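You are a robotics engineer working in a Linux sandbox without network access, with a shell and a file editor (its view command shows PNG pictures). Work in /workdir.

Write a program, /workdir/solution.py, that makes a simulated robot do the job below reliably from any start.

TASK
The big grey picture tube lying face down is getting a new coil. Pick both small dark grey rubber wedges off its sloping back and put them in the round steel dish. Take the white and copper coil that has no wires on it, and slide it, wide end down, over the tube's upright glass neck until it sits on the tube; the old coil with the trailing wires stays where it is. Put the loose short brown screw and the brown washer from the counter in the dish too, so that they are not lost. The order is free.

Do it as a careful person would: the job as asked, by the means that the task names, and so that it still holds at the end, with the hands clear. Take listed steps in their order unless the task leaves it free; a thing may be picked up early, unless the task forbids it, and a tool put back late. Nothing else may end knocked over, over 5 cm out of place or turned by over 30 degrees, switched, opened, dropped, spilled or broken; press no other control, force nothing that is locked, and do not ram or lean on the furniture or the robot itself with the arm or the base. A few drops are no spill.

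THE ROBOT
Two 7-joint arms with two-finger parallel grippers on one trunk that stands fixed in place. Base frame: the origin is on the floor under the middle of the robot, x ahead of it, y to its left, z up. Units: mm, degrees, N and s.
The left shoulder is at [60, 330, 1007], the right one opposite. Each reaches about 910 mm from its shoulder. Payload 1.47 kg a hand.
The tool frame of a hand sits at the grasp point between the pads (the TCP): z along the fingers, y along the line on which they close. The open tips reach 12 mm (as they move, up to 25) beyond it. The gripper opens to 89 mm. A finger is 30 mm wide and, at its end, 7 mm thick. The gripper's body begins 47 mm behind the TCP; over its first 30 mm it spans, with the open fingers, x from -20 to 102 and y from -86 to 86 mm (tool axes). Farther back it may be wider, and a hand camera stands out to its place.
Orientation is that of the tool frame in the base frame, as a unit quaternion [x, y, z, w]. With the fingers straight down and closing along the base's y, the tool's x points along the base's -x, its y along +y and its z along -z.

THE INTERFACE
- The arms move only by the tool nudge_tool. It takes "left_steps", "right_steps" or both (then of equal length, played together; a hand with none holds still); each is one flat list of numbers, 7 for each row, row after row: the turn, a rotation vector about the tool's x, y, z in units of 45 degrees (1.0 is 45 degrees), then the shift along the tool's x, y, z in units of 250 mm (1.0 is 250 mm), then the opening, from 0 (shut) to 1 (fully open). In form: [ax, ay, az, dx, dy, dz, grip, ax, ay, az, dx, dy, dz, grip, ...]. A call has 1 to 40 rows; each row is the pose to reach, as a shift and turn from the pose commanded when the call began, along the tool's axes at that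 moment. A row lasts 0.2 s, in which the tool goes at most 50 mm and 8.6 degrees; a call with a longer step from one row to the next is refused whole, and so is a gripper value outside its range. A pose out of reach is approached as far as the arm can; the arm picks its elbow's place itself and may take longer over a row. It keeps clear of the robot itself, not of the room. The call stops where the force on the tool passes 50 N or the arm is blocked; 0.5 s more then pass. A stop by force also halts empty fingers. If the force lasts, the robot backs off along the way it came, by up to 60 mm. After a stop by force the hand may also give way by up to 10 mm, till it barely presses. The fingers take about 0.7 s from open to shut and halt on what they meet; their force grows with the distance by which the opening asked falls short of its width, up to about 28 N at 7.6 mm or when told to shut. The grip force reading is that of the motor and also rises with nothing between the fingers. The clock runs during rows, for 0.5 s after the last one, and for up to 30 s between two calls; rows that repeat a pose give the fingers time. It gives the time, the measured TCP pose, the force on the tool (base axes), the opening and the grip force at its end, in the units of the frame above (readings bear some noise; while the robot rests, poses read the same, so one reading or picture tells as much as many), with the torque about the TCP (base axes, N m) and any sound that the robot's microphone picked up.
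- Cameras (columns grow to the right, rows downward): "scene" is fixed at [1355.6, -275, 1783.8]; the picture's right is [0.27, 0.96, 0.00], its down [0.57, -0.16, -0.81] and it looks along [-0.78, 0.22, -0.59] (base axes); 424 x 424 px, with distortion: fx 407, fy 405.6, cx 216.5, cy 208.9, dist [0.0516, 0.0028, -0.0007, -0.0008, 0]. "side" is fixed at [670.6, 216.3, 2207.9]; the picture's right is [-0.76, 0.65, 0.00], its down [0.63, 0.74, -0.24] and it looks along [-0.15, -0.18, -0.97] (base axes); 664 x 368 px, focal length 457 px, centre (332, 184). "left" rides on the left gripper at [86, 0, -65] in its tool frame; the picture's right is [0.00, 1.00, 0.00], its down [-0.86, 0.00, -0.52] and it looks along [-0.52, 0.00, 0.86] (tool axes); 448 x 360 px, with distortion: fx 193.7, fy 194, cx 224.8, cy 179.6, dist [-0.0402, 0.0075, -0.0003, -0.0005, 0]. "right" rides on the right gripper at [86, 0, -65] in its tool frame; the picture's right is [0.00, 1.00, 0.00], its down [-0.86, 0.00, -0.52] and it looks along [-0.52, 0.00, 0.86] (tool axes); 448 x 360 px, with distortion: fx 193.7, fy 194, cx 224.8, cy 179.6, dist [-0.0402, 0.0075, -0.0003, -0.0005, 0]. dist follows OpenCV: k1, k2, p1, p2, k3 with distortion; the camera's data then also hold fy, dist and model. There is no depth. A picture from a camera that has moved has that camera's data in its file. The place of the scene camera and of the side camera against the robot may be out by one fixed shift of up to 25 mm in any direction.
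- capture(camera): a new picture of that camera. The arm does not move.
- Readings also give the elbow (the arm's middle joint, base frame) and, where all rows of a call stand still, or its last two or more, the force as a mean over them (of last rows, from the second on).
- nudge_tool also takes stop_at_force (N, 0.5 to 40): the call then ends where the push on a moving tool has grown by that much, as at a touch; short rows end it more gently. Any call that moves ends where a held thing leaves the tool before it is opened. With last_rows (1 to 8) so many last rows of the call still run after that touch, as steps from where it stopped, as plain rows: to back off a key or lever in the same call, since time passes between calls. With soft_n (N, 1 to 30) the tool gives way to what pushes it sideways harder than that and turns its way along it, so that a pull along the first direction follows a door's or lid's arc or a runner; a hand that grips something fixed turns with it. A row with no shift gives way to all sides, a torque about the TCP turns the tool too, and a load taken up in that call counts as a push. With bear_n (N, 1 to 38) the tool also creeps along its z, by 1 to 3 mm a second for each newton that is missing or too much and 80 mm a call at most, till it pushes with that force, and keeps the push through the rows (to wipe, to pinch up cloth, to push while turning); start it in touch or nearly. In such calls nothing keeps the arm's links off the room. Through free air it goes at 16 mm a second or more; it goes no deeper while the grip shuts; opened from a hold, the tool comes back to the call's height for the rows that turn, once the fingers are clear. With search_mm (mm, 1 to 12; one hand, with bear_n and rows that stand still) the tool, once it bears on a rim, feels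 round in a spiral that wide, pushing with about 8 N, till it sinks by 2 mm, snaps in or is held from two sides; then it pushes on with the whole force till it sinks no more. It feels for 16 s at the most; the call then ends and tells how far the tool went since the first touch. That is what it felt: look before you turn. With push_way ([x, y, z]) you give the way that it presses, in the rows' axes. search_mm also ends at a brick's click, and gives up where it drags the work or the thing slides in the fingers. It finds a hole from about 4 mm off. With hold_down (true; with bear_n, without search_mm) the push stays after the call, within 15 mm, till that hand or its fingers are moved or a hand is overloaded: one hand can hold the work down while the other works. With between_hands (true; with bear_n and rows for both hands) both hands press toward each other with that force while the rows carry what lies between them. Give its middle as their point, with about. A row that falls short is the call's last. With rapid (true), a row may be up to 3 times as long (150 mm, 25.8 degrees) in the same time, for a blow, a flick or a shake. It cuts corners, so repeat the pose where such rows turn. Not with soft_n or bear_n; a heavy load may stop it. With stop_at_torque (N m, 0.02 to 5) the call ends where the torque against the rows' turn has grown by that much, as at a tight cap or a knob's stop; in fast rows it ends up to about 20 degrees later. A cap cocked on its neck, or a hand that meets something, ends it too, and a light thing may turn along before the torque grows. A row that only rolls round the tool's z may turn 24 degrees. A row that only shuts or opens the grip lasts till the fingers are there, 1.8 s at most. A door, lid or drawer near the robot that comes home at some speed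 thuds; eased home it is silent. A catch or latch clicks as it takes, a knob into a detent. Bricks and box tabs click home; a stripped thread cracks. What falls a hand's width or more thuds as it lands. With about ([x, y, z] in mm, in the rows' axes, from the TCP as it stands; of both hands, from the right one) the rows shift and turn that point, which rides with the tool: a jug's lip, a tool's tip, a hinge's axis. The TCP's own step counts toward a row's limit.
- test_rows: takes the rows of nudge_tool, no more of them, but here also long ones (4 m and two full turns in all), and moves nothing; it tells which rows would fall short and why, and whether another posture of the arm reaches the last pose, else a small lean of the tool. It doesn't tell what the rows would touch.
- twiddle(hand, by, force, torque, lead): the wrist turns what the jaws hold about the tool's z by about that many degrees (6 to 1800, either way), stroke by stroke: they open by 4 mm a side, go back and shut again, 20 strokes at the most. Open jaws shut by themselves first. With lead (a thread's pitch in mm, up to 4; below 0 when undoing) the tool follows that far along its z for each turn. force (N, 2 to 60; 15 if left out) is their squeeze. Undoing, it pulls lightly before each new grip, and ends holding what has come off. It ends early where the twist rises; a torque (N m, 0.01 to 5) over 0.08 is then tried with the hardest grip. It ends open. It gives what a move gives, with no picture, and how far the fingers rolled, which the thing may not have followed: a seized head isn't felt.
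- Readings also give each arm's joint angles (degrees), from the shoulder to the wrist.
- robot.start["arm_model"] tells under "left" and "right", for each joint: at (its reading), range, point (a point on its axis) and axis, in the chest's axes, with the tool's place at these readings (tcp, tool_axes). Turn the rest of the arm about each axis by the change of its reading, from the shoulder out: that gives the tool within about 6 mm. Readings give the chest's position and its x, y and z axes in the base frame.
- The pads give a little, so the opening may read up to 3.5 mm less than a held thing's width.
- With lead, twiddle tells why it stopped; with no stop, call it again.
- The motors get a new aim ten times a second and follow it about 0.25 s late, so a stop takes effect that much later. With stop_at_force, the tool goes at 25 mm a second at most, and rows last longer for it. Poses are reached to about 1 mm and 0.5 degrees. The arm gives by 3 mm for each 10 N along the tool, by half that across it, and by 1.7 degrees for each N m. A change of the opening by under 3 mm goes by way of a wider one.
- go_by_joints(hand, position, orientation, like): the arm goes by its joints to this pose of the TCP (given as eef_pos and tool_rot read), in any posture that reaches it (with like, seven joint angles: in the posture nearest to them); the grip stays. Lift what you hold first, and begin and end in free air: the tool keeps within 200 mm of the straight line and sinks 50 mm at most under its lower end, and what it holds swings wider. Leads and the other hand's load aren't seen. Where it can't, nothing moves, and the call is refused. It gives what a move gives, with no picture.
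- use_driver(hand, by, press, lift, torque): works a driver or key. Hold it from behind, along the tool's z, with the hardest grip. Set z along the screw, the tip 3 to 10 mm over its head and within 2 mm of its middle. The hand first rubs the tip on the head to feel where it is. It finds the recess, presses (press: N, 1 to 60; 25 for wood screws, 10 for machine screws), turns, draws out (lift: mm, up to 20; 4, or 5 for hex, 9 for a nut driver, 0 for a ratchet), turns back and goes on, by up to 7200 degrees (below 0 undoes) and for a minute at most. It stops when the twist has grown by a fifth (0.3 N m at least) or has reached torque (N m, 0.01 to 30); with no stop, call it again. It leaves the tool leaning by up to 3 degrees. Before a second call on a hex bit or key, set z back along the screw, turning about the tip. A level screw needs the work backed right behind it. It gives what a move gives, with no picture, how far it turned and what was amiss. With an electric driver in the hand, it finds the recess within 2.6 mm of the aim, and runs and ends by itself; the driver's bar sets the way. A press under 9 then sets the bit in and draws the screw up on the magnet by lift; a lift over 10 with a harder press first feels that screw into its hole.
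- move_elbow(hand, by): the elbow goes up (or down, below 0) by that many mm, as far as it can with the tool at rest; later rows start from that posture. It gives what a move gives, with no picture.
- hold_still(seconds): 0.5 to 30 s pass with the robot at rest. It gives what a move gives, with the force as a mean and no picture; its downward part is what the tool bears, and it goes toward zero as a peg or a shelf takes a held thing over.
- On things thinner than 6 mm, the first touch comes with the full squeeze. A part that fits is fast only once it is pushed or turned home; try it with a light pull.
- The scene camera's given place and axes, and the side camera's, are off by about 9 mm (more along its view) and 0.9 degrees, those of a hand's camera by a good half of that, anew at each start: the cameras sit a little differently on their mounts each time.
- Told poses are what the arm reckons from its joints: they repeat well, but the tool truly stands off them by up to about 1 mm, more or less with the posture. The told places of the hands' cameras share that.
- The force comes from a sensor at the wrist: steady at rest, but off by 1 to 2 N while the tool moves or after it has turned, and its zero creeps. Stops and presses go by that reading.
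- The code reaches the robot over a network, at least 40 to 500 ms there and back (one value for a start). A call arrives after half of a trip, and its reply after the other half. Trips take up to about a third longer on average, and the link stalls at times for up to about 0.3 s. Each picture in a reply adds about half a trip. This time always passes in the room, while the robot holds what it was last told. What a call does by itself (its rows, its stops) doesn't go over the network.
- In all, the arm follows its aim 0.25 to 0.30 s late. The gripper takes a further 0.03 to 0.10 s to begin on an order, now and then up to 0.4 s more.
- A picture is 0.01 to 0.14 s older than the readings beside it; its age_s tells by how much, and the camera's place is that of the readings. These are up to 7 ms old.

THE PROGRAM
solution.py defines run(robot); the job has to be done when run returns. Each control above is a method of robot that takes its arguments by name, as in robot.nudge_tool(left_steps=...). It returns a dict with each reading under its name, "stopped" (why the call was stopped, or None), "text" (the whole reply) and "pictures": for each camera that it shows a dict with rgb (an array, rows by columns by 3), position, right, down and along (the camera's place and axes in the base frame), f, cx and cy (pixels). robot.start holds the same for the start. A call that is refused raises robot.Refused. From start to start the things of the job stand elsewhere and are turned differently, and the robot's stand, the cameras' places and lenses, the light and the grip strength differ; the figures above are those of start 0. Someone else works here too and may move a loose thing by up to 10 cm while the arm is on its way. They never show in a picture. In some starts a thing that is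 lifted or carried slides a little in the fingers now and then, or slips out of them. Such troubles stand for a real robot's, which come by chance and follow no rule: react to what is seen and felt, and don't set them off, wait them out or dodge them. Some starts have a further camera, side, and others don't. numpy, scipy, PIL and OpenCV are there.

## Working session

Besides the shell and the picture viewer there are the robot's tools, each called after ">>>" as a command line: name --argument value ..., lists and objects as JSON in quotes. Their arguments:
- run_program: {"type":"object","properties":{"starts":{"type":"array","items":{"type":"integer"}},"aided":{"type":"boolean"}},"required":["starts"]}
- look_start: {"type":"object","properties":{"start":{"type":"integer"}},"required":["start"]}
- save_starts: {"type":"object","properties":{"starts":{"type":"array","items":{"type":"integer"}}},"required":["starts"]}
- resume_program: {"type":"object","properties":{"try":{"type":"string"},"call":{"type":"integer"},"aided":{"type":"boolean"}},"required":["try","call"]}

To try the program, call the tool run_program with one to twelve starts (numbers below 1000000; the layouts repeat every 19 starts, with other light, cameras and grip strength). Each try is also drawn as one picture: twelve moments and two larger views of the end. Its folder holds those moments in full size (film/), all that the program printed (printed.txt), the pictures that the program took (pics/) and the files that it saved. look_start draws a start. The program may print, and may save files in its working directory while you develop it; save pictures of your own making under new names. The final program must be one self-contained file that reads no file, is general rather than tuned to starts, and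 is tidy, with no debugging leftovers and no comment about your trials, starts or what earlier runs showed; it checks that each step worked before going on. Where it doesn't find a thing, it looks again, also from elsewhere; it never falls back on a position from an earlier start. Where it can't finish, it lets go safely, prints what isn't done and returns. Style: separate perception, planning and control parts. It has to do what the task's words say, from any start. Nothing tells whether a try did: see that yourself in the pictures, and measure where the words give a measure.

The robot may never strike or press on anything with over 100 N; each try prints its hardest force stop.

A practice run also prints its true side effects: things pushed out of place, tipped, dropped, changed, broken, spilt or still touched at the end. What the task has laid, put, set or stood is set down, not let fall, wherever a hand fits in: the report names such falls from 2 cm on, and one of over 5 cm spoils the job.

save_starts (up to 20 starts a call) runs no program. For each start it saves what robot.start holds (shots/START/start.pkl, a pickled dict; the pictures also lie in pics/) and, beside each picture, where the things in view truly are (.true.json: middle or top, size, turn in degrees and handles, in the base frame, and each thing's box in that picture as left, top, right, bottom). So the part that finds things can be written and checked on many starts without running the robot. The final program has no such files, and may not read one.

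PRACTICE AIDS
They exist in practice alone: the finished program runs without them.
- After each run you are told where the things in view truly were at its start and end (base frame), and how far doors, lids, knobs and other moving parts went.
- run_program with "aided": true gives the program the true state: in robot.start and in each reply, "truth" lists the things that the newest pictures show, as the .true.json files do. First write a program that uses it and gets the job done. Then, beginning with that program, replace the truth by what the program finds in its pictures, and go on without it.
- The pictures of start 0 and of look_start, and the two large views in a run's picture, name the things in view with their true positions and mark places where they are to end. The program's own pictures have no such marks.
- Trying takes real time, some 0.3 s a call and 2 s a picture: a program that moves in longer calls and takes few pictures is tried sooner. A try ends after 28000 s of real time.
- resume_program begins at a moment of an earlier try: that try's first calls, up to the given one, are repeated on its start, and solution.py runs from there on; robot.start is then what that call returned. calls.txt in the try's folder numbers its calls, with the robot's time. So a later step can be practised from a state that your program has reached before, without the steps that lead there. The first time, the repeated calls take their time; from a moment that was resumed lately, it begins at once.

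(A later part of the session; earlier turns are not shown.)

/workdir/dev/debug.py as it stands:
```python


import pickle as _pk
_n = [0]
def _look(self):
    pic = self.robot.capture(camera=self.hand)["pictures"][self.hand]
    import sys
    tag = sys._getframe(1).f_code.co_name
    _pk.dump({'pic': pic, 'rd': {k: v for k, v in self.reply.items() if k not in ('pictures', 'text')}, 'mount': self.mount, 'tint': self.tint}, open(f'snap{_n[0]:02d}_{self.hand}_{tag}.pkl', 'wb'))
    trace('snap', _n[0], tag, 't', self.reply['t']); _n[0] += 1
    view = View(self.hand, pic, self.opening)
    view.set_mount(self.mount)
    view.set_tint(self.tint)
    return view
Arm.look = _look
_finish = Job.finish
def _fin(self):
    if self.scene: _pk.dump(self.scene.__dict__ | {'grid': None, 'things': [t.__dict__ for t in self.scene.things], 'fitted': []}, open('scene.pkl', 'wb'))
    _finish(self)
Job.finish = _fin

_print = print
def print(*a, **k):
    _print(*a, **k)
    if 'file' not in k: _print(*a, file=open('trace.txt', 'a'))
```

```bash
cd /workdir && cat src/g_job.py
```

```text
def poses(*rows):
    return [Pose(np.array(row[:3], float), *row[3:]) for row in rows]


PARKED = dict(zip(HANDS, poses((360, 400, 1350, 0, 45), (360, -400, 1350, 0, 45))))
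LOOKOUTS = [  # high over the counter; surveys take these sets in turn, later ones a little aside
    {"left": poses((400, 330, 1330, 0, 45), (480, 110, 1330, 35, 48),
                   (540, 300, 1330, 0, 25), (460, 480, 1330, -40, 55)),
     "right": poses((400, -330, 1330, 0, 45), (520, -110, 1320, -35, 42),
                    (620, -260, 1290, 5, 28), (470, -480, 1300, 45, 55))},
    {"left": poses((430, 220, 1330, 20, 48), (480, 40, 1320, -25, 40),
                   (560, 180, 1330, -5, 30), (520, 420, 1340, -15, 35)),
     "right": poses((430, -420, 1300, 15, 38), (580, -380, 1280, -10, 30),
                    (540, -130, 1300, 5, 25), (470, -160, 1320, 40, 48))}]
WORK_AREA = Grid((380, -750), (1100, 700), 3.0)
TIP_PLAY = {"wedge": 2.5, "brass": 0.0, "coil": 3.5}  # the tips advance as the fingers shut
FAILED_FITS = (IndexError, ValueError, cv2.error)  # from pictures that show too little to work on
PASSES, MOST_SETBACKS = 2, 4  # setbacks for each kind of thing in a pass


class Job:
    """The steps of the work, their order, and what to do when one fails."""

    def __init__(self, robot):
        self.arms = {hand: Arm(robot, hand) for hand in HANDS}
        self.troubles = (Setback, robot.Refused, *FAILED_FITS)
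        self.scene, self.surveys = None, 0
        self.earlier_views = []  # of the survey before
        self.visits, self.grasps = [], []  # the places and the grasps that were tried
        self.coil_seated = False  # whether a hand has felt the tube bear it

    # ---- looking ----

    def survey(self):
        """Look over the counter with both hands and find all that is still to be moved."""
        views, aside = [], (0.0, 35.0, -35.0)[self.surveys // len(LOOKOUTS) % 3] * heading(90)
        for arm in self.arms.values():
            self.park(arm)
        for hand, arm in self.arms.items():
            arm.grip(0.0)
            for pose in LOOKOUTS[self.surveys % len(LOOKOUTS)][hand]:
                arm.glide([pose.shifted(aside)], 48.0)
                views.append(arm.look())
            arm.glide([PARKED[hand]], 48.0)
        self.surveys += 1
        scene = self.scene or self.set_up(views)
        middle, scene.things = (650.0, -100.0), []
        on_neck = find_fitted_coil(views, scene) if self.grasps else []
        scene.fitted = scene.fitted or (on_neck if self.coil_seated else [])
        scene.things = [] if scene.fitted else on_neck or find_coil(views, scene, middle, 750)
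        dish = find_dish(views, scene, middle, 480)
        if dish is None:
            raise Setback("the dish is not in sight")
        scene.dish = dish
        if not scene.fitted and not scene.things:
            scene.things = fit_coil(views, scene)
        map_counter(views + self.earlier_views, scene)
        self.scene, self.earlier_views = scene, views
        self.note_lost(views, middle, 580)
        trace("survey", [(t.kind, t.foot.round().tolist()) for t in scene.things], scene.stored)
        for place in [scene.dish] + [place for _, place in scene.drops[-2:]]:
            if any(self.lost(kind) for kind in AREA_SEEN):
                self.look_closely(place)

    def set_up(self, views):
        """Calibrate the cameras on the first views, and find the counter and the tube."""
        for view in views:
            view.set_mount(np.zeros(6))
        mounts, features = calibrate(views)
        counter = counter_height(features)
        for hand, arm in self.arms.items():
            own = [view for view in views if view.hand == hand]
            arm.mount, arm.tint = mounts[hand], counter_tint(own, WORK_AREA.points(counter))
            for view in own:
                view.set_tint(arm.tint)
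        tube = find_tube(views, WORK_AREA, counter)
        if tube is None:
            raise Setback("the tube's neck is not in sight")
        trace("counter", counter, "neck", tube[0])
        return Scene(WORK_AREA, tube[0][2] - NECK_HEIGHT, *tube)

    def note_lost(self, views, near, reach):
        """Note the places of lost small things that some views show."""
        things = self.scene.things
        for kind in filter(self.lost, AREA_SEEN):
            things += [seen for seen in FINDERS[kind](views, self.scene, near, reach)
                       if all(apart(seen.foot, thing.foot) > 15 for thing in things)][:self.lost(kind)]

    def look_closely(self, place):
        """Look for lost things at and round a place, from another side after each survey."""
        approach = plan_close_look(self.scene, place, (0.0, 50.0, -50.0)[self.surveys % 3])
        if approach:
            arm = self.arms[approach.hand]
            self.go_to(arm, approach)
            view = arm.look()
            if self.grasps and place is self.scene.dish:
                self.count_stored(view)
            self.note_lost([view], place, 200)

    def count_stored(self, view):
        """Count lost things as stored where the dish shows more patches, or more area, of their kind."""
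        scene = self.scene
        dish = find_dish([view], scene, scene.dish, 125)
        if dish is None:
            raise Setback("the dish is not where it was seen")
        scene.dish, scene.contents = dish, dish_contents(view, dish)
        for kind, mask in scene.contents.items():
            grown = mask.sum() - sum(scene.stored[kind])
            patches = sum(len(cells) > 0.42 * AREA_SEEN[kind] for cells in blobs(mask, DISH_GRID))
            count = max(int(grown / AREA_SEEN[kind] + 0.58), patches - len(scene.stored[kind]))
            count = min(count, self.lost(kind))
            trace("count", kind, int(mask.sum()), int(grown), count)
            scene.stored[kind] += [float(grown / count) for _ in range(count)]

    def find_again(self, arm, thing):
        """Correct a thing's place from a close look; returns the shift, and whether it was moved."""
        others = [other for other in self.scene.of_kind(thing.kind) if other is not thing]
        found = (find_fallen_coil(arm.look(), thing) if thing.fallen or self.scene.on_neck(thing) else
                 FINDERS[thing.kind]([arm.look()], self.scene, thing.foot, 125))
        found = [seen for seen in found if all(apart(seen.foot, other.foot) > 12 for other in others)]
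        if not found:
            raise Setback(f"the {NAMES[thing.kind]} is not where it was seen")
        seen = min(found, key=lambda seen: apart(seen.foot, thing.foot))
        shift, turned = seen.foot - thing.foot, wrapped(seen.azimuth - thing.azimuth)
        thing.foot, thing.azimuth, thing.slope = seen.foot, seen.azimuth, seen.slope
        return shift, np.linalg.norm(shift) > 7 or abs(turned) > 10

    def find_collar(self, arm, view):
        """Measure how the coil lies in the hand; returns the middle of its collar's top."""
        pose = arm.pose
        expected = pose.p + pose.R @ arm.hold.foot + COIL_TOP * UP
        top, score = fit_round([view], COLLAR, expected, 12, 7.5, 0.5)
        trace("collar", top - expected, score)
        if score < 0.4:
            raise Setback("the coil's collar is not in sight between the fingers")
        arm.hold = replace(arm.hold, foot=(top - COIL_TOP * UP - pose.p) @ pose.R)
        return top

    # ---- getting about ----

    def travel(self, arm, goal):
        """Take an empty hand to a pose; from a tight spot it rises first."""
        obstacles = Obstacles(self.scene)
        for rise in (0.0, 60.0, 120.0):
            start = arm.pose.shifted(rise * UP)
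            route = plan_route(arm.hand, start, goal, obstacles, arm.opening)
            if route:
                arm.glide([start] * (rise > 0) + route, 45.0)
                return
        raise Setback(f"the {arm.hand} hand has no clear way")

    def go_to(self, arm, approach):
        """Take an empty hand to the far pose of an approach, with the other one out of the way."""
        self.park(self.arms[other_hand(arm.hand)])
        if arm.flipped:
            self.park(arm)
        arm.grip(approach.opening)
        self.travel(arm, approach.far)

    def carry(self, arm, goal):
        route = plan_carry(arm.hold, arm.pose, goal, Obstacles(self.scene))
        if route is None:
            raise Setback(f"there is no clear way for the {NAMES[arm.hold.kind]}")
        arm.glide(route, 25.0, flowing=True)

    def back_out(self, arm):
        route, arm.way_out = arm.way_out, []
        if route:
            arm.glide(route, 20.0)

    def park(self, arm):
        """Take an empty hand high and aside, and turn its wrist back there if it has flipped."""
        self.back_out(arm)
        goal = PARKED[arm.hand]
        if self.scene is None:
            arm.glide([goal])
        elif arm.pose.steps_to(goal, 10, 5) > 1:
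            self.travel(arm, replace(goal, tilt=goal.tilt + 20.0 * arm.flipped))
        if arm.flipped or arm.pose.steps_to(goal, 10, 5) > 1:
            arm.unfold(goal)

    def touch_down(self, arm, approach, early, late):
        """Go on from near until a touch, which has to come about where it is expected."""
        for _ in range(2):
            touched = arm.feel(approach.contact.shifted((late + 3) * approach.way))
            beyond = (arm.pose.p - approach.contact.p) @ approach.way
            trace("touch", touched, beyond)
            if beyond > -3.0:
                break
        if not touched:
            raise Setback("nothing was felt where a touch was expected")
        if not -early < beyond < late:
            raise Setback(f"the touch came {beyond:+.0f} mm from where it was expected")

    # ---- taking ----

    def aim_at(self, thing):
        """Bring an open hand near a thing, looking again until it is where the grasp expects it.

        If it twice shows from the far pose but not from the near one, the far look has to do.
        """
        tried, unseen_before = list(self.grasps), False
        for _ in range(5):
            grasp = plan_taking(thing, self.scene, tried)
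            if grasp is None:
                raise Setback(f"no hand can get at the {NAMES[thing.kind]}")
            arm = self.arms[grasp.hand]
            trace("grasp", thing.kind, grasp.hand, grasp.contact.p, grasp.contact.azimuth, grasp.contact.tilt, grasp.cost)
            self.grasps.append(grasp)
            self.go_to(arm, grasp)
            if not arm.reaches([grasp.near, grasp.contact]):
                tried.append(grasp)
                continue
            shift, moved = self.find_again(arm, thing)
            if moved:
                continue
            grasp = grasp.shifted(shift)
            arm.way_out = [grasp.far]
            arm.creep(grasp.near)
            try:
                shift, moved = self.find_again(arm, thing)
            except Setback:
                shift, moved, unseen_before = np.zeros(3), not unseen_before, True
            if not moved:
                return arm, grasp.shifted(shift)
            self.back_out(arm)
        raise Setback(f"the {NAMES[thing.kind]} does not stay in reach")

    def take(self, thing):
        arm, grasp = self.aim_at(thing)
        arm.glide([grasp.near])
        arm.way_out = [grasp.near, grasp.far]
        play = -TIP_PLAY[thing.kind] * grasp.way * (not thing.fallen)
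        if thing.fallen:  # it gives way to the fingers, or else they give way to it
            for clearance in (0.0, 5.0, 8.0):
                if not arm.feel(grasp.contact.shifted(clearance * thing.axes[:, 2])):
                    break
        else:
            self.touch_down(arm, grasp, early=8.0, late=10.0)
        if play.any():
            arm.glide([arm.pose.shifted(play)])
        arm.grip(0.0)
        least, most = HELD_WIDTH[thing.kind]
        trace("held", arm.opening)
        if not least < arm.opening < most:
            arm.grip(grasp.opening)
            raise Setback(f"the fingers did not close on the {NAMES[thing.kind]}")
        arm.hold = Hold.of(arm.hand, thing, grasp.contact.shifted(play), arm.opening)
        self.scene.things = [other for other in self.scene.things if other is not thing]
        if all(arm.feel(*lift, force=25.0) for lift in plan_lifts(thing, arm.pose, self.scene)):
            arm.hold = None
            arm.grip(grasp.opening)
            raise Setback(f"the {NAMES[thing.kind]} does not come loose")
        arm.way_out = []
        if thing.fallen:
            self.set_upright(arm)
        elif thing.kind == "coil":
            self.find_collar(arm, arm.look())

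    def set_upright(self, arm):
        """Turn a fallen coil upright and stand it on the counter, to be gripped anew."""
        route = plan_righting(arm.hold, arm.pose, Obstacles(self.scene))
        if route is None:
            raise Setback("there is no room to turn the coil upright")
        arm.glide(route, 20.0, flowing=True)
        self.find_collar(arm, arm.look())
        can_seat = plan_seating(arm.hold, self.scene, Obstacles(self.scene))
        self.stand(arm, arm.hand if can_seat else other_hand(arm.hand), early=30.0)

    # ---- setting down ----

    def deliver(self, arm):
        """Bring the held thing to its place, or else to where the other hand can take it over."""
        approach = plan_delivery(arm.hold, self.scene, Obstacles(self.scene))
        if approach is None:
            self.stand(arm, other_hand(arm.hand))
        elif arm.hold.kind == "coil":
            self.seat(arm, approach)
        else:
            self.store(arm, approach)

    def let_go(self, arm, way_out):
        """Open the hand on a thing that stands and draw back; tells where the thing stands."""
        hold, pose = arm.hold, arm.pose
        arm.way_out = way_out
        arm.release()
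        self.back_out(arm)
        return Thing(hold.kind, pose.p + pose.R @ hold.foot, wrapped(pose.azimuth + hold.turned))

    def stand(self, arm, taker, early=12.0):
        """Stand the held thing on a free spot of the counter, for a given hand to take."""
        self.back_out(arm)
        approach = plan_standing(arm.hold, self.scene, Obstacles(self.scene), taker, arm.pose.p)
        if approach is None:
            raise Setback(f"there is no free spot for the {NAMES[arm.hold.kind]}")
        trace("stand", approach.contact.p, approach.contact.azimuth, approach.contact.tilt, approach.cost)
        self.carry(arm, approach.near)
        arm.way_out = [approach.near]
        self.touch_down(arm, approach, early, late=12.0)
        thing = self.let_go(arm, [approach.near, approach.far])
        self.scene.things.append(replace(thing, foot=at_height(thing.foot, self.scene.counter)))

    def store(self, arm, approach):
        """Set the held thing on the dish's floor and see that it lies there."""
        scene, kind = self.scene, arm.hold.kind
        trace("store", approach.contact.p, approach.contact.azimuth, approach.contact.tilt, approach.cost)
        self.carry(arm, approach.near)
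        dish = find_dish([arm.look()], scene, scene.dish, 125)
        if dish is None or apart(dish, scene.dish) > 8:
            arm.glide([approach.far], 20.0)
            dish = find_dish([arm.look()], scene, scene.dish, 125)
        if dish is None:
            raise Setback("the dish is not where it was seen")
        shift, scene.dish = dish - scene.dish, dish
        if np.linalg.norm(shift) > 8:
            raise Replan("the dish has been moved")
        approach = approach.shifted(shift / 2)
        arm.glide([approach.near], 20.0)
        arm.way_out = [approach.near]
        self.touch_down(arm, approach, early=22.0, late=8.0)
        self.let_go(arm, [approach.near, approach.far])
        missing = self.missing(kind)
        self.count_stored(arm.look())
        if self.missing(kind) == missing:
            raise Setback(f"the {NAMES[kind]} is not to be seen in the dish")

    def centre_on_neck(self, arm, within):
        """With the neck's tip under the collar, shift until it is seen in its middle."""
        for _ in range(5):
            view = arm.look()
            top = self.find_collar(arm, view)
            tip, score = fit_round([view], NECK_TIP, self.scene.neck, 10, 0, 0.4)
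            trace("tip", tip - top, score)
            if score < 0.45 or apart(tip, top) < within:
                return
            arm.glide([arm.pose.shifted(at_height(tip - top, 0.0))])

    def seat(self, arm, approach):
        """Slide the coil down the neck, and let go only once the tube bears it."""
        neck = self.scene.neck

        def depth():
            pose = arm.pose
            return neck[2] - COIL_TOP - (pose.p + pose.R @ arm.hold.foot)[2]

        def at_depth(wanted):
            return arm.pose.shifted((depth() - wanted) * UP)

        def sink():
            return arm.feel(at_depth(SEATED_DEPTH + 14.0), force=5.0)

        self.carry(arm, approach.contact)
        arm.glide([arm.pose.shifted(at_height(neck - self.find_collar(arm, arm.look()), 0.0))])
        arm.way_out = [arm.pose]
        for attempt in range(4):
            for stage, within in ((-34.0, 1.5), (-8.0, 0.45)):
                arm.feel(at_depth(stage), force=6.0, step=10.0)
                self.centre_on_neck(arm, within)
            touched = sink()
            if touched and depth() < SEATED_DEPTH - 8.0:
                if attempt > 0:
                    arm.search(width=4.0, force=6.0)
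                touched = sink()
            trace("seat", touched, depth())
            if touched and abs(depth() - SEATED_DEPTH) < 8.0:
                break
            arm.glide([at_depth(-36.0)], 10.0)
        else:
            raise Setback("the coil does not slide down the neck")
        self.coil_seated = True
        self.let_go(arm, [arm.pose.shifted(-90.0 * arm.pose.R[:, 2])])
        self.scene.fitted = find_fitted_coil([arm.look()], self.scene)
        if not self.scene.fitted:
            raise Setback("the coil is not to be seen on the tube")

    def lower(self, arm):
        """As a last resort, lower the held thing onto what lies under it and let go there."""
        start = arm.pose
        arm.feel(replace(start, p=at_height(start.p, self.scene.counter)), step=6.0)
        self.let_go(arm, [start, start.shifted(-60.0 * start.R[:, 2])])

    # ---- the whole ----

    def missing(self, kind):
        """How many things of a kind are not in their place yet."""
        if self.scene is None:
            return WANTED[kind]
        return WANTED[kind] - len(self.scene.fitted if kind == "coil" else self.scene.stored[kind])

    def lost(self, kind):
        """How many of the missing things have no known place."""
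        return self.missing(kind) - len(self.scene.of_kind(kind))

    def holding(self):
        return next((arm for arm in self.arms.values() if arm.hold), None)

    def advance(self, kind):
        """Do the next step for one kind of thing."""
        if self.holding():
            self.deliver(self.holding())
        elif self.scene.of_kind(kind):
            thing = min(self.scene.of_kind(kind),
                        key=lambda thing: sum(apart(place, thing.foot) < 30 for place in self.visits))
            self.visits.append(thing.foot)
            self.take(thing)
        else:
            raise Setback(f"no {NAMES[kind]} is in sight")

    def empty_hands(self):
        """Stand a held thing on the counter, or failing that on what lies under it."""
        for step in (lambda arm: self.stand(arm, arm.hand),) * 2 + (self.lower,):
            if self.holding():
                self.attempt(step, self.holding())

    def attempt(self, step, *arguments):
        """Do a step; returns what went wrong, if anything did."""
        try:
            step(*arguments)
        except self.troubles as trouble:
            print(f"Setback: {trouble}.")
            if isinstance(trouble, Slip):
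                self.scene.drops.append(trouble.drop)
            return trouble
        return None

    def refresh(self):
        self.empty_hands()
        self.survey()

    def work(self):
        """Go through the kinds in order; after a setback, put the load down and look anew."""
        for hand, arm in self.arms.items():
            self.attempt(arm.unfold, PARKED[hand])
        stale = True
        for kind in list(WANTED) * PASSES:
            setbacks = 0
            while self.missing(kind) and setbacks < MOST_SETBACKS:
                trouble = self.attempt(self.refresh) if stale else self.attempt(self.advance, kind)
                stale = trouble is not None and not isinstance(trouble, Replan)
                setbacks += trouble is not None

    def finish(self):
        """Leave the hands empty and clear, and tell how far the job has come."""
        self.empty_hands()
        for arm in self.arms.values():
            self.attempt(self.park, arm)
        undone = [f"{self.missing(kind)} x {NAMES[kind]}" for kind in WANTED if self.missing(kind)]
        print("Not in place: " + ", ".join(undone) + "." if undone else
              "Done: the coil sits on the tube; the wedges, the screw and the washer are in the dish.")


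def run(robot):
    job = Job(robot)
    try:
        job.work()
    finally:
        job.finish()
```

```bash
cd /workdir; cat dev/final.py; cat dev/build.sh; cat dev/summ.py
```

```text
"""Build the final solution.py from src/, without the trace lines."""
import ast, glob, re, sys, collections
text = ''.join(open(f).read() for f in sorted(glob.glob('/workdir/src/[a-g]_*.py')))
text = re.sub(r'\n\ndef trace\(\*what\):\n.*\n', '', text)
text = ''.join(l for l in text.splitlines(True) if not l.lstrip().startswith('trace('))
assert 'trace' not in text and 'open(' not in text.replace('is_open(', '')
tree = ast.parse(text)
out = sys.argv[1] if len(sys.argv) > 1 else '/workdir/solution.py'
open(out, 'w').write(text)
for n, l in enumerate(text.split('\n'), 1):
    if len(l) > 105 or l != l.rstrip(): print('long', n, len(l), l.strip()[:150])
words = collections.Counter(re.findall(r'[A-Za-z_]\w*', text))
for node in ast.walk(tree):
    name = getattr(node, 'name', None) or (node.id if isinstance(node, ast.Name) and isinstance(node.ctx, ast.Store) else None)
    if name and words[name] < 2: print('unused', name, node.lineno)
    if isinstance(node, ast.FunctionDef):
        loads = {n.id for n in ast.walk(node) if isinstance(n, ast.Name) and isinstance(n.ctx, ast.Load)}
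        stores = {n.id for n in ast.walk(node) if isinstance(n, ast.Name) and isinstance(n.ctx, ast.Store)} | {a.arg for a in node.args.args}
        if stores - loads - {'_', 'self'}: print('unused local', node.name, stores - loads - {'_', 'self'})
print(len(text.split('\n')), 'lines; triple blank:', '\n\n\n\n' in text)
cd /workdir; cat src/[a-z]_*.py dev/debug.py "$@" > solution.py; python3 -c "import ast;ast.parse(open('/workdir/solution.py').read())"
import json,glob,pickle,sys
for s in range(19):
    th={}
    d=pickle.load(open(f'shots/{s}/start.pkl','rb'))
    print('=== ',s,list(d['pictures']),'L',d['left_eef_pos'],d['left_tool_rot'],'R',d['right_eef_pos'],d['right_tool_rot'],d['chest position'], 'scene',d['pictures']['scene']['position'],d['pictures']['scene']['rgb'].shape,d['pictures']['left']['rgb'].shape,d['pictures']['left']['f'])
    for f in sorted(glob.glob(f'shots/{s}/pics/*.true.json')):
        c=f.split('_')[-1].split('.')[0]
        for t in json.load(open(f))['things']:
            k=(t['name'],tuple(t['centre']))
            th.setdefault(k,[t,[]])
            if 'box' in t: th[k][1].append(c)
    for k,(t,c) in sorted(th.items()):
        print('   ',k[0],[int(x) for x in t['centre']],t.get('size'),t.get('yaw'),t.get('tilt'),t.get('foot_top_z'),c)
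```

```bash
cd /workdir && python3 dev/final.py && cp solution.py bak/final_c.py && rm -rf bak/src_050 && cp -r src bak/src_050 && md5sum solution.py bak/final_c.py && grep -n -i -E "trace|debug|truth|pickle|open\(" solution.py
```

```text
unused numpy 12
1914 lines; triple blank: False
6990091964806d5218c14dce729ee6cc  solution.py
6990091964806d5218c14dce729ee6cc  bak/final_c.py
562:    def is_open(self, places):
737:                and scene.is_open(middle) and scene.tube[scene.grid.index(middle)] == 0):
816:    scores *= (grid.distance_from(near) < reach) & scene.is_open(grid.xy)
```

>>> run_program --starts '[92,93,94,95,96,97,98,99,100,101,102,103]'

```text
start 92: the program ran to its end; ended at 334 s after 131 calls; force stops 0; side effects: none; picture: runs/050_start92/film.png
truly, at the start (base frame, mm): rubber wedge middle [573.0, 227.0, 1050.0], turned 163.0 degrees; steel parts dish middle [505.0, -166.0, 921.0], turned 29.0 degrees; rubber wedge middle [626.0, 116.0, 1052.0], turned -112.0 degrees; spare yoke middle [720.0, -195.0, 955.0], turned -101.0 degrees; picture tube middle [687.0, 196.0, 1066.0], turned -90.0 degrees; tube screw middle [582.0, -436.0, 911.0], turned -121.0 degrees; tube washer middle [498.0, -357.0, 901.0], turned 59.0 degrees; lid middle [640.0, -605.0, 1110.0], turned -90.0 degrees
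truly, at the end (base frame, mm): rubber wedge middle [534.0, -167.0, 921.0], turned 134.0 degrees; steel parts dish middle [505.0, -166.0, 921.0], turned 29.0 degrees; rubber wedge middle [486.0, -181.0, 920.0], turned -161.0 degrees; spare yoke middle [660.0, 200.0, 1110.0], turned -87.0 degrees; picture tube middle [687.0, 196.0, 1066.0], turned -90.0 degrees; tube screw middle [502.0, -138.0, 925.0], turned -88.0 degrees; tube washer middle [480.0, -152.0, 915.0], turned 57.0 degrees; lid middle [640.0, -605.0, 1110.0], turned -90.0 degrees
Done: the coil sits on the tube; the wedges, the screw and the washer are in the dish.

start 93: the program ran to its end; ended at 316 s after 157 calls; force stops 0; side effects: none; picture: runs/050_start93/film.png
truly, at the start (base frame, mm): rubber wedge middle [573.0, 327.0, 1050.0], turned 163.0 degrees; steel parts dish middle [518.0, -63.0, 921.0], turned 109.0 degrees; rubber wedge middle [626.0, 216.0, 1052.0], turned -112.0 degrees; spare yoke middle [852.0, -130.0, 955.0], turned -177.0 degrees; picture tube middle [687.0, 296.0, 1066.0], turned -90.0 degrees; tube screw middle [690.0, -358.0, 911.0], turned 33.0 degrees; tube washer middle [461.0, -204.0, 901.0], turned 146.0 degrees; lid middle [640.0, -505.0, 1110.0], turned -90.0 degrees; enamel mug middle [520.0, -505.0, 940.0], turned -180.0 degrees; kettle lid middle [528.0, -655.0, 1037.0], turned 180.0 degrees; water bottle middle [640.0, -505.0, 1006.0], turned -90.0 degrees
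truly, at the end (base frame, mm): rubber wedge middle [493.0, -52.0, 921.0], turned 139.0 degrees; steel parts dish middle [518.0, -63.0, 921.0], turned 109.0 degrees; rubber wedge middle [541.0, -67.0, 920.0], turned -151.0 degrees; spare yoke middle [660.0, 300.0, 1110.0], turned -138.0 degrees; picture tube middle [687.0, 296.0, 1066.0], turned -90.0 degrees; tube screw middle [504.0, -89.0, 925.0], turned 95.0 degrees; tube washer middle [531.0, -44.0, 915.0], turned 170.0 degrees; lid middle [640.0, -505.0, 1110.0], turned -90.0 degrees; kettle lid middle [528.0, -655.0, 1037.0], turned 180.0 degrees
truly, parts that move: kitchen scale tare button slides from 0 (shut) to 2 (open) mm: -0 at the start, -0 to -0 on the way, -0 at the end
Done: the coil sits on the tube; the wedges, the screw and the washer are in the dish.

start 94: the program ran to its end; ended at 281 s after 128 calls; force stops 0; side effects: none; picture: runs/050_start94/film.png
truly, at the start (base frame, mm): rubber wedge middle [623.0, 277.0, 1050.0], turned 163.0 degrees; steel parts dish middle [555.0, -127.0, 921.0], turned -153.0 degrees; rubber wedge middle [676.0, 166.0, 1052.0], turned -112.0 degrees; spare yoke middle [788.0, -197.0, 955.0], turned -56.0 degrees; picture tube middle [737.0, 246.0, 1066.0], turned -90.0 degrees; tube screw middle [587.0, -438.0, 911.0], turned -56.0 degrees; tube washer middle [646.0, -327.0, 901.0], turned 98.0 degrees; lid middle [690.0, -555.0, 1110.0], turned -90.0 degrees
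truly, at the end (base frame, mm): rubber wedge middle [584.0, -129.0, 921.0], turned 139.0 degrees; steel parts dish middle [555.0, -127.0, 921.0], turned -153.0 degrees; rubber wedge middle [531.0, -128.0, 920.0], turned -158.0 degrees; spare yoke middle [711.0, 250.0, 1110.0], turned -27.0 degrees; picture tube middle [737.0, 246.0, 1066.0], turned -90.0 degrees; tube screw middle [553.0, -94.0, 925.0], turned -109.0 degrees; tube washer middle [542.0, -152.0, 915.0], turned 123.0 degrees; lid middle [690.0, -555.0, 1110.0], turned -90.0 degrees
truly, parts that move: kitchen scale tare button slides from 0 (shut) to 2 (open) mm: -0 at the start, -0 to -0 on the way, -0 at the end
Done: the coil sits on the tube; the wedges, the screw and the washer are in the dish.

start 95: the program ran to its end; ended at 317 s after 129 calls; force stops 0; side effects: none; picture: runs/050_start95/film.png
truly, at the start (base frame, mm): rubber wedge middle [573.0, 277.0, 1050.0], turned 163.0 degrees; steel parts dish middle [619.0, -139.0, 921.0], turned -92.0 degrees; rubber wedge middle [626.0, 166.0, 1052.0], turned -112.0 degrees; spare yoke middle [817.0, -90.0, 955.0], turned -86.0 degrees; picture tube middle [687.0, 246.0, 1066.0], turned -90.0 degrees; tube screw middle [636.0, -439.0, 911.0], turned -169.0 degrees; tube washer middle [483.0, -455.0, 901.0], turned -43.0 degrees; lid middle [640.0, -555.0, 1110.0], turned -90.0 degrees; enamel mug middle [520.0, -555.0, 940.0], turned -180.0 degrees
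truly, at the end (base frame, mm): rubber wedge middle [645.0, -138.0, 921.0], turned 141.0 degrees; steel parts dish middle [619.0, -139.0, 921.0], turned -92.0 degrees; rubber wedge middle [596.0, -151.0, 920.0], turned -162.0 degrees; spare yoke middle [660.0, 250.0, 1110.0], turned -77.0 degrees; picture tube middle [687.0, 246.0, 1066.0], turned -90.0 degrees; tube screw middle [633.0, -165.0, 925.0], turned -151.0 degrees; tube washer middle [617.0, -113.0, 915.0], turned -134.0 degrees; lid middle [640.0, -555.0, 1110.0], turned -90.0 degrees
truly, parts that move: kitchen scale tare button slides from 0 (shut) to 2 (open) mm: -0 at the start, -0 to -0 on the way, -0 at the end
Done: the coil sits on the tube; the wedges, the screw and the washer are in the dish.

start 96: the program ran to its end; ended at 299 s after 127 calls; force stops 0; side effects: none; picture: runs/050_start96/film.png
truly, at the start (base frame, mm): rubber wedge middle [523.0, 327.0, 1050.0], turned 163.0 degrees; steel parts dish middle [521.0, -96.0, 921.0], turned 86.0 degrees; rubber wedge middle [576.0, 216.0, 1052.0], turned -112.0 degrees; spare yoke middle [786.0, -89.0, 955.0], turned 146.0 degrees; picture tube middle [637.0, 296.0, 1066.0], turned -90.0 degrees; tube screw middle [484.0, -394.0, 911.0], turned 101.0 degrees; tube washer middle [564.0, -422.0, 901.0], turned 97.0 degrees; lid middle [590.0, -505.0, 1110.0], turned -90.0 degrees; enamel mug middle [470.0, -505.0, 940.0], turned -180.0 degrees; water bottle middle [590.0, -505.0, 1006.0], turned -90.0 degrees; kettle lid middle [478.0, -655.0, 1037.0], turned 180.0 degrees; degaussing lead middle [675.0, 333.0, 1006.0]; stove kettle middle [495.0, -655.0, 1012.0], turned 180.0 degrees
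truly, at the end (base frame, mm): rubber wedge middle [549.0, -100.0, 921.0], turned 139.0 degrees; steel parts dish middle [521.0, -96.0, 921.0], turned 86.0 degrees; rubber wedge middle [494.0, -114.0, 920.0], turned -153.0 degrees; spare yoke middle [610.0, 300.0, 1110.0], turned 163.0 degrees; picture tube middle [637.0, 296.0, 1066.0], turned -90.0 degrees; tube screw middle [497.0, -85.0, 925.0], turned -167.0 degrees; tube washer middle [521.0, -73.0, 915.0], turned -46.0 degrees; lid middle [590.0, -505.0, 1110.0], turned -90.0 degrees; kettle lid middle [478.0, -655.0, 1037.0], turned 180.0 degrees; water bottle middle [590.0, -505.0, 1006.0], turned -90.0 degrees; enamel mug middle [470.0, -505.0, 940.0], turned -180.0 degrees
truly, parts that move: kitchen scale tare button slides from 0 (shut) to 2 (open) mm: -0 at the start, -0 to -0 on the way, -0 at the end
Done: the coil sits on the tube; the wedges, the screw and the washer are in the dish.

start 97: the program ran to its end; ended at 274 s after 127 calls; force stops 0; side effects: none; picture: runs/050_start97/film.png
truly, at the start (base frame, mm): rubber wedge middle [573.0, 377.0, 1050.0], turned 163.0 degrees; steel parts dish middle [501.0, -1.0, 921.0], turned 178.0 degrees; rubber wedge middle [626.0, 266.0, 1052.0], turned -112.0 degrees; spare yoke middle [721.0, -131.0, 955.0], turned 35.0 degrees; picture tube middle [687.0, 346.0, 1066.0], turned -90.0 degrees; tube screw middle [672.0, -336.0, 911.0], turned -118.0 degrees; tube washer middle [575.0, -213.0, 901.0], turned 46.0 degrees; lid middle [640.0, -455.0, 1110.0], turned -90.0 degrees; enamel mug middle [520.0, -455.0, 940.0], turned -180.0 degrees; kettle lid middle [528.0, -605.0, 1037.0], turned 180.0 degrees;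 water bottle middle [640.0, -455.0, 1006.0], turned -90.0 degrees; stove kettle middle [545.0, -605.0, 1012.0], turned 180.0 degrees
truly, at the end (base frame, mm): rubber wedge middle [530.0, 0.0, 921.0], turned 145.0 degrees; steel parts dish middle [501.0, -1.0, 921.0], turned 178.0 degrees; rubber wedge middle [480.0, 12.0, 920.0], turned 142.0 degrees; spare yoke middle [661.0, 350.0, 1110.0], turned 72.0 degrees; picture tube middle [687.0, 346.0, 1066.0], turned -90.0 degrees; tube screw middle [521.0, -32.0, 925.0], turned -81.0 degrees; tube washer middle [489.0, -26.0, 915.0], turned 70.0 degrees; lid middle [640.0, -455.0, 1110.0], turned -90.0 degrees; kettle lid middle [528.0, -605.0, 1037.0], turned 180.0 degrees
truly, parts that move: kitchen scale tare button slides from 0 (shut) to 2 (open) mm: -0 at the start, -0 to -0 on the way, -0 at the end
Done: the coil sits on the tube; the wedges, the screw and the washer are in the dish.

start 98: the program ran to its end; ended at 498 s after 220 calls; force stops 0; side effects: none; picture: runs/050_start98/film.png
truly, at the start (base frame, mm): rubber wedge middle [623.0, 227.0, 1050.0], turned 163.0 degrees; steel parts dish middle [586.0, -299.0, 921.0], turned 67.0 degrees; rubber wedge middle [676.0, 116.0, 1052.0], turned -112.0 degrees; spare yoke middle [893.0, -213.0, 955.0], turned 108.0 degrees; picture tube middle [737.0, 196.0, 1066.0], turned -90.0 degrees; tube screw middle [572.0, -479.0, 911.0], turned -106.0 degrees; tube washer middle [700.0, -313.0, 901.0], turned 69.0 degrees
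truly, at the end (base frame, mm): rubber wedge middle [573.0, -291.0, 921.0], turned 130.0 degrees; steel parts dish middle [586.0, -299.0, 921.0], turned 67.0 degrees; rubber wedge middle [614.0, -297.0, 920.0], turned 153.0 degrees; spare yoke middle [711.0, 200.0, 1110.0], turned 134.0 degrees; picture tube middle [737.0, 196.0, 1066.0], turned -90.0 degrees; tube screw middle [601.0, -318.0, 925.0], turned -76.0 degrees; tube washer middle [589.0, -272.0, 915.0], turned 111.0 degrees
truly, parts that move: kitchen scale tare button slides from 0 (shut) to 2 (open) mm: -0 at the start, -0 to -0 on the way, -0 at the end
Setback: the touch came -15 mm from where it was expected.
Setback: the touch came -14 mm from where it was expected.
Setback: the touch came -15 mm from where it was expected.
Setback: the screw or washer slipped out of the fingers.
Done: the coil sits on the tube; the wedges, the screw and the washer are in the dish.

start 99: the program ran to its end; ended at 442 s after 208 calls; force stops 0; side effects: none; picture: runs/050_start99/film.png
truly, at the start (base frame, mm): rubber wedge middle [573.0, 277.0, 1050.0], turned 163.0 degrees; steel parts dish middle [494.0, -238.0, 921.0], turned 60.0 degrees; rubber wedge middle [626.0, 166.0, 1052.0], turned -112.0 degrees; spare yoke middle [847.0, -127.0, 955.0], turned 158.0 degrees; picture tube middle [687.0, 246.0, 1066.0], turned -90.0 degrees; tube screw middle [631.0, -322.0, 911.0], turned 62.0 degrees; tube washer middle [561.0, -427.0, 901.0], turned -60.0 degrees; lid middle [640.0, -555.0, 1110.0], turned -90.0 degrees; enamel mug middle [520.0, -555.0, 940.0], turned -180.0 degrees
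truly, at the end (base frame, mm): rubber wedge middle [516.0, -235.0, 921.0], turned 129.0 degrees; steel parts dish middle [494.0, -238.0, 921.0], turned 60.0 degrees; rubber wedge middle [472.0, -252.0, 920.0], turned -139.0 degrees; spare yoke middle [661.0, 250.0, 1110.0], turned -137.0 degrees; picture tube middle [687.0, 246.0, 1066.0], turned -90.0 degrees; tube screw middle [496.0, -273.0, 925.0], turned 70.0 degrees; tube washer middle [469.0, -224.0, 915.0], turned 75.0 degrees; lid middle [640.0, -555.0, 1110.0], turned -90.0 degrees
truly, parts that move: kitchen scale tare button slides from 0 (shut) to 2 (open) mm: -0 at the start, -0 to -0 on the way, -0 at the end
Setback: the coil slipped out of the fingers.
Done: the coil sits on the tube; the wedges, the screw and the washer are in the dish.

start 100: the program ran to its end; ended at 289 s after 128 calls; force stops 0; side effects: none; picture: runs/050_start100/film.png
truly, at the start (base frame, mm): rubber wedge middle [573.0, 327.0, 1050.0], turned 163.0 degrees; steel parts dish middle [497.0, -81.0, 921.0], turned 111.0 degrees; rubber wedge middle [626.0, 216.0, 1052.0], turned -112.0 degrees; spare yoke middle [798.0, -48.0, 955.0], turned -11.0 degrees; picture tube middle [687.0, 296.0, 1066.0], turned -90.0 degrees; tube screw middle [632.0, 21.0, 911.0], turned 141.0 degrees; tube washer middle [542.0, -295.0, 901.0], turned -17.0 degrees; lid middle [640.0, -505.0, 1110.0], turned -90.0 degrees; enamel mug middle [520.0, -505.0, 940.0], turned -180.0 degrees; kettle lid middle [528.0, -655.0, 1037.0], turned 180.0 degrees; water bottle middle [640.0, -505.0, 1006.0], turned -90.0 degrees
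truly, at the end (base frame, mm): rubber wedge middle [526.0, -79.0, 921.0], turned 137.0 degrees; steel parts dish middle [497.0, -81.0, 921.0], turned 111.0 degrees; rubber wedge middle [471.0, -93.0, 920.0], turned -112.0 degrees; spare yoke middle [660.0, 300.0, 1110.0], turned 0.0 degrees; picture tube middle [687.0, 296.0, 1066.0], turned -90.0 degrees; tube screw middle [499.0, -107.0, 925.0], turned 81.0 degrees; tube washer middle [498.0, -54.0, 915.0], turned 43.0 degrees; lid middle [640.0, -505.0, 1110.0], turned -90.0 degrees; kettle lid middle [528.0, -655.0, 1037.0], turned 180.0 degrees
truly, parts that move: kitchen scale tare button slides from 0 (shut) to 2 (open) mm: -0 at the start, -0 to -0 on the way, -0 at the end
Done: the coil sits on the tube; the wedges, the screw and the washer are in the dish.

start 101: the program ran to its end; ended at 288 s after 123 calls; force stops 0; side effects: none; picture: runs/050_start101/film.png
truly, at the start (base frame, mm): rubber wedge middle [573.0, 277.0, 1050.0], turned 163.0 degrees; steel parts dish middle [497.0, -130.0, 921.0], turned 163.0 degrees; rubber wedge middle [626.0, 166.0, 1052.0], turned -112.0 degrees; spare yoke middle [758.0, -143.0, 955.0], turned -37.0 degrees; picture tube middle [687.0, 246.0, 1066.0], turned -90.0 degrees; tube screw middle [489.0, -443.0, 911.0], turned 63.0 degrees; tube washer middle [593.0, -316.0, 901.0], turned 92.0 degrees; lid middle [640.0, -555.0, 1110.0], turned -90.0 degrees; enamel mug middle [520.0, -555.0, 940.0], turned -180.0 degrees
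truly, at the end (base frame, mm): rubber wedge middle [475.0, -120.0, 921.0], turned 131.0 degrees; steel parts dish middle [497.0, -130.0, 921.0], turned 163.0 degrees; rubber wedge middle [524.0, -135.0, 920.0], turned -157.0 degrees; spare yoke middle [661.0, 250.0, 1110.0], turned -22.0 degrees; picture tube middle [687.0, 246.0, 1066.0], turned -90.0 degrees; tube screw middle [495.0, -106.0, 925.0], turned 68.0 degrees; tube washer middle [482.0, -157.0, 915.0], turned 114.0 degrees; lid middle [640.0, -555.0, 1110.0], turned -90.0 degrees
truly, parts that move: kitchen scale tare button slides from 0 (shut) to 2 (open) mm: -0 at the start, -0 to -0 on the way, -0 at the end
Done: the coil sits on the tube; the wedges, the screw and the washer are in the dish.

start 102: the program ran to its end; ended at 414 s after 164 calls; force stops 0; side effects: none; picture: runs/050_start102/film.png
truly, at the start (base frame, mm): rubber wedge middle [623.0, 227.0, 1050.0], turned 163.0 degrees; steel parts dish middle [626.0, -190.0, 921.0], turned 79.0 degrees; rubber wedge middle [676.0, 116.0, 1052.0], turned -112.0 degrees; spare yoke middle [876.0, -162.0, 955.0], turned -145.0 degrees; picture tube middle [737.0, 196.0, 1066.0], turned -90.0 degrees; tube screw middle [540.0, -478.0, 911.0], turned -77.0 degrees; tube washer middle [605.0, -412.0, 901.0], turned 101.0 degrees
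truly, at the end (base frame, mm): rubber wedge middle [605.0, -176.0, 921.0], turned 135.0 degrees; steel parts dish middle [626.0, -190.0, 921.0], turned 79.0 degrees; rubber wedge middle [654.0, -199.0, 920.0], turned -165.0 degrees; spare yoke middle [710.0, 200.0, 1110.0], turned -131.0 degrees; picture tube middle [737.0, 196.0, 1066.0], turned -90.0 degrees; tube screw middle [640.0, -166.0, 925.0], turned -57.0 degrees; tube washer middle [611.0, -214.0, 915.0], turned 115.0 degrees
Setback: the coil slipped out of the fingers.
Done: the coil sits on the tube; the wedges, the screw and the washer are in the dish.

start 103: the program ran to its end; ended at 471 s after 228 calls; force stops 0; side effects: none; picture: runs/050_start103/film.png
truly, at the start (base frame, mm): rubber wedge middle [623.0, 277.0, 1050.0], turned 163.0 degrees; steel parts dish middle [550.0, -212.0, 921.0], turned 58.0 degrees; rubber wedge middle [676.0, 166.0, 1052.0], turned -112.0 degrees; spare yoke middle [752.0, -221.0, 955.0], turned -82.0 degrees; picture tube middle [737.0, 246.0, 1066.0], turned -90.0 degrees; tube screw middle [542.0, -363.0, 911.0], turned -50.0 degrees; tube washer middle [712.0, -329.0, 901.0], turned -24.0 degrees; lid middle [690.0, -555.0, 1110.0], turned -90.0 degrees
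truly, at the end (base frame, mm): rubber wedge middle [527.0, -201.0, 921.0], turned 131.0 degrees; steel parts dish middle [550.0, -212.0, 921.0], turned 58.0 degrees; rubber wedge middle [579.0, -213.0, 920.0], turned -168.0 degrees; spare yoke middle [710.0, 250.0, 1110.0], turned -31.0 degrees; picture tube middle [737.0, 246.0, 1066.0], turned -90.0 degrees; tube screw middle [563.0, -194.0, 925.0], turned -29.0 degrees; tube washer middle [537.0, -237.0, 915.0], turned -4.0 degrees; lid middle [690.0, -555.0, 1110.0], turned -90.0 degrees
Setback: the coil slipped out of the fingers.
Setback: the screw or washer slipped out of the fingers.
Setback: the fingers did not close on the screw or washer.
Done: the coil sits on the tube; the wedges, the screw and the washer are in the dish.
```

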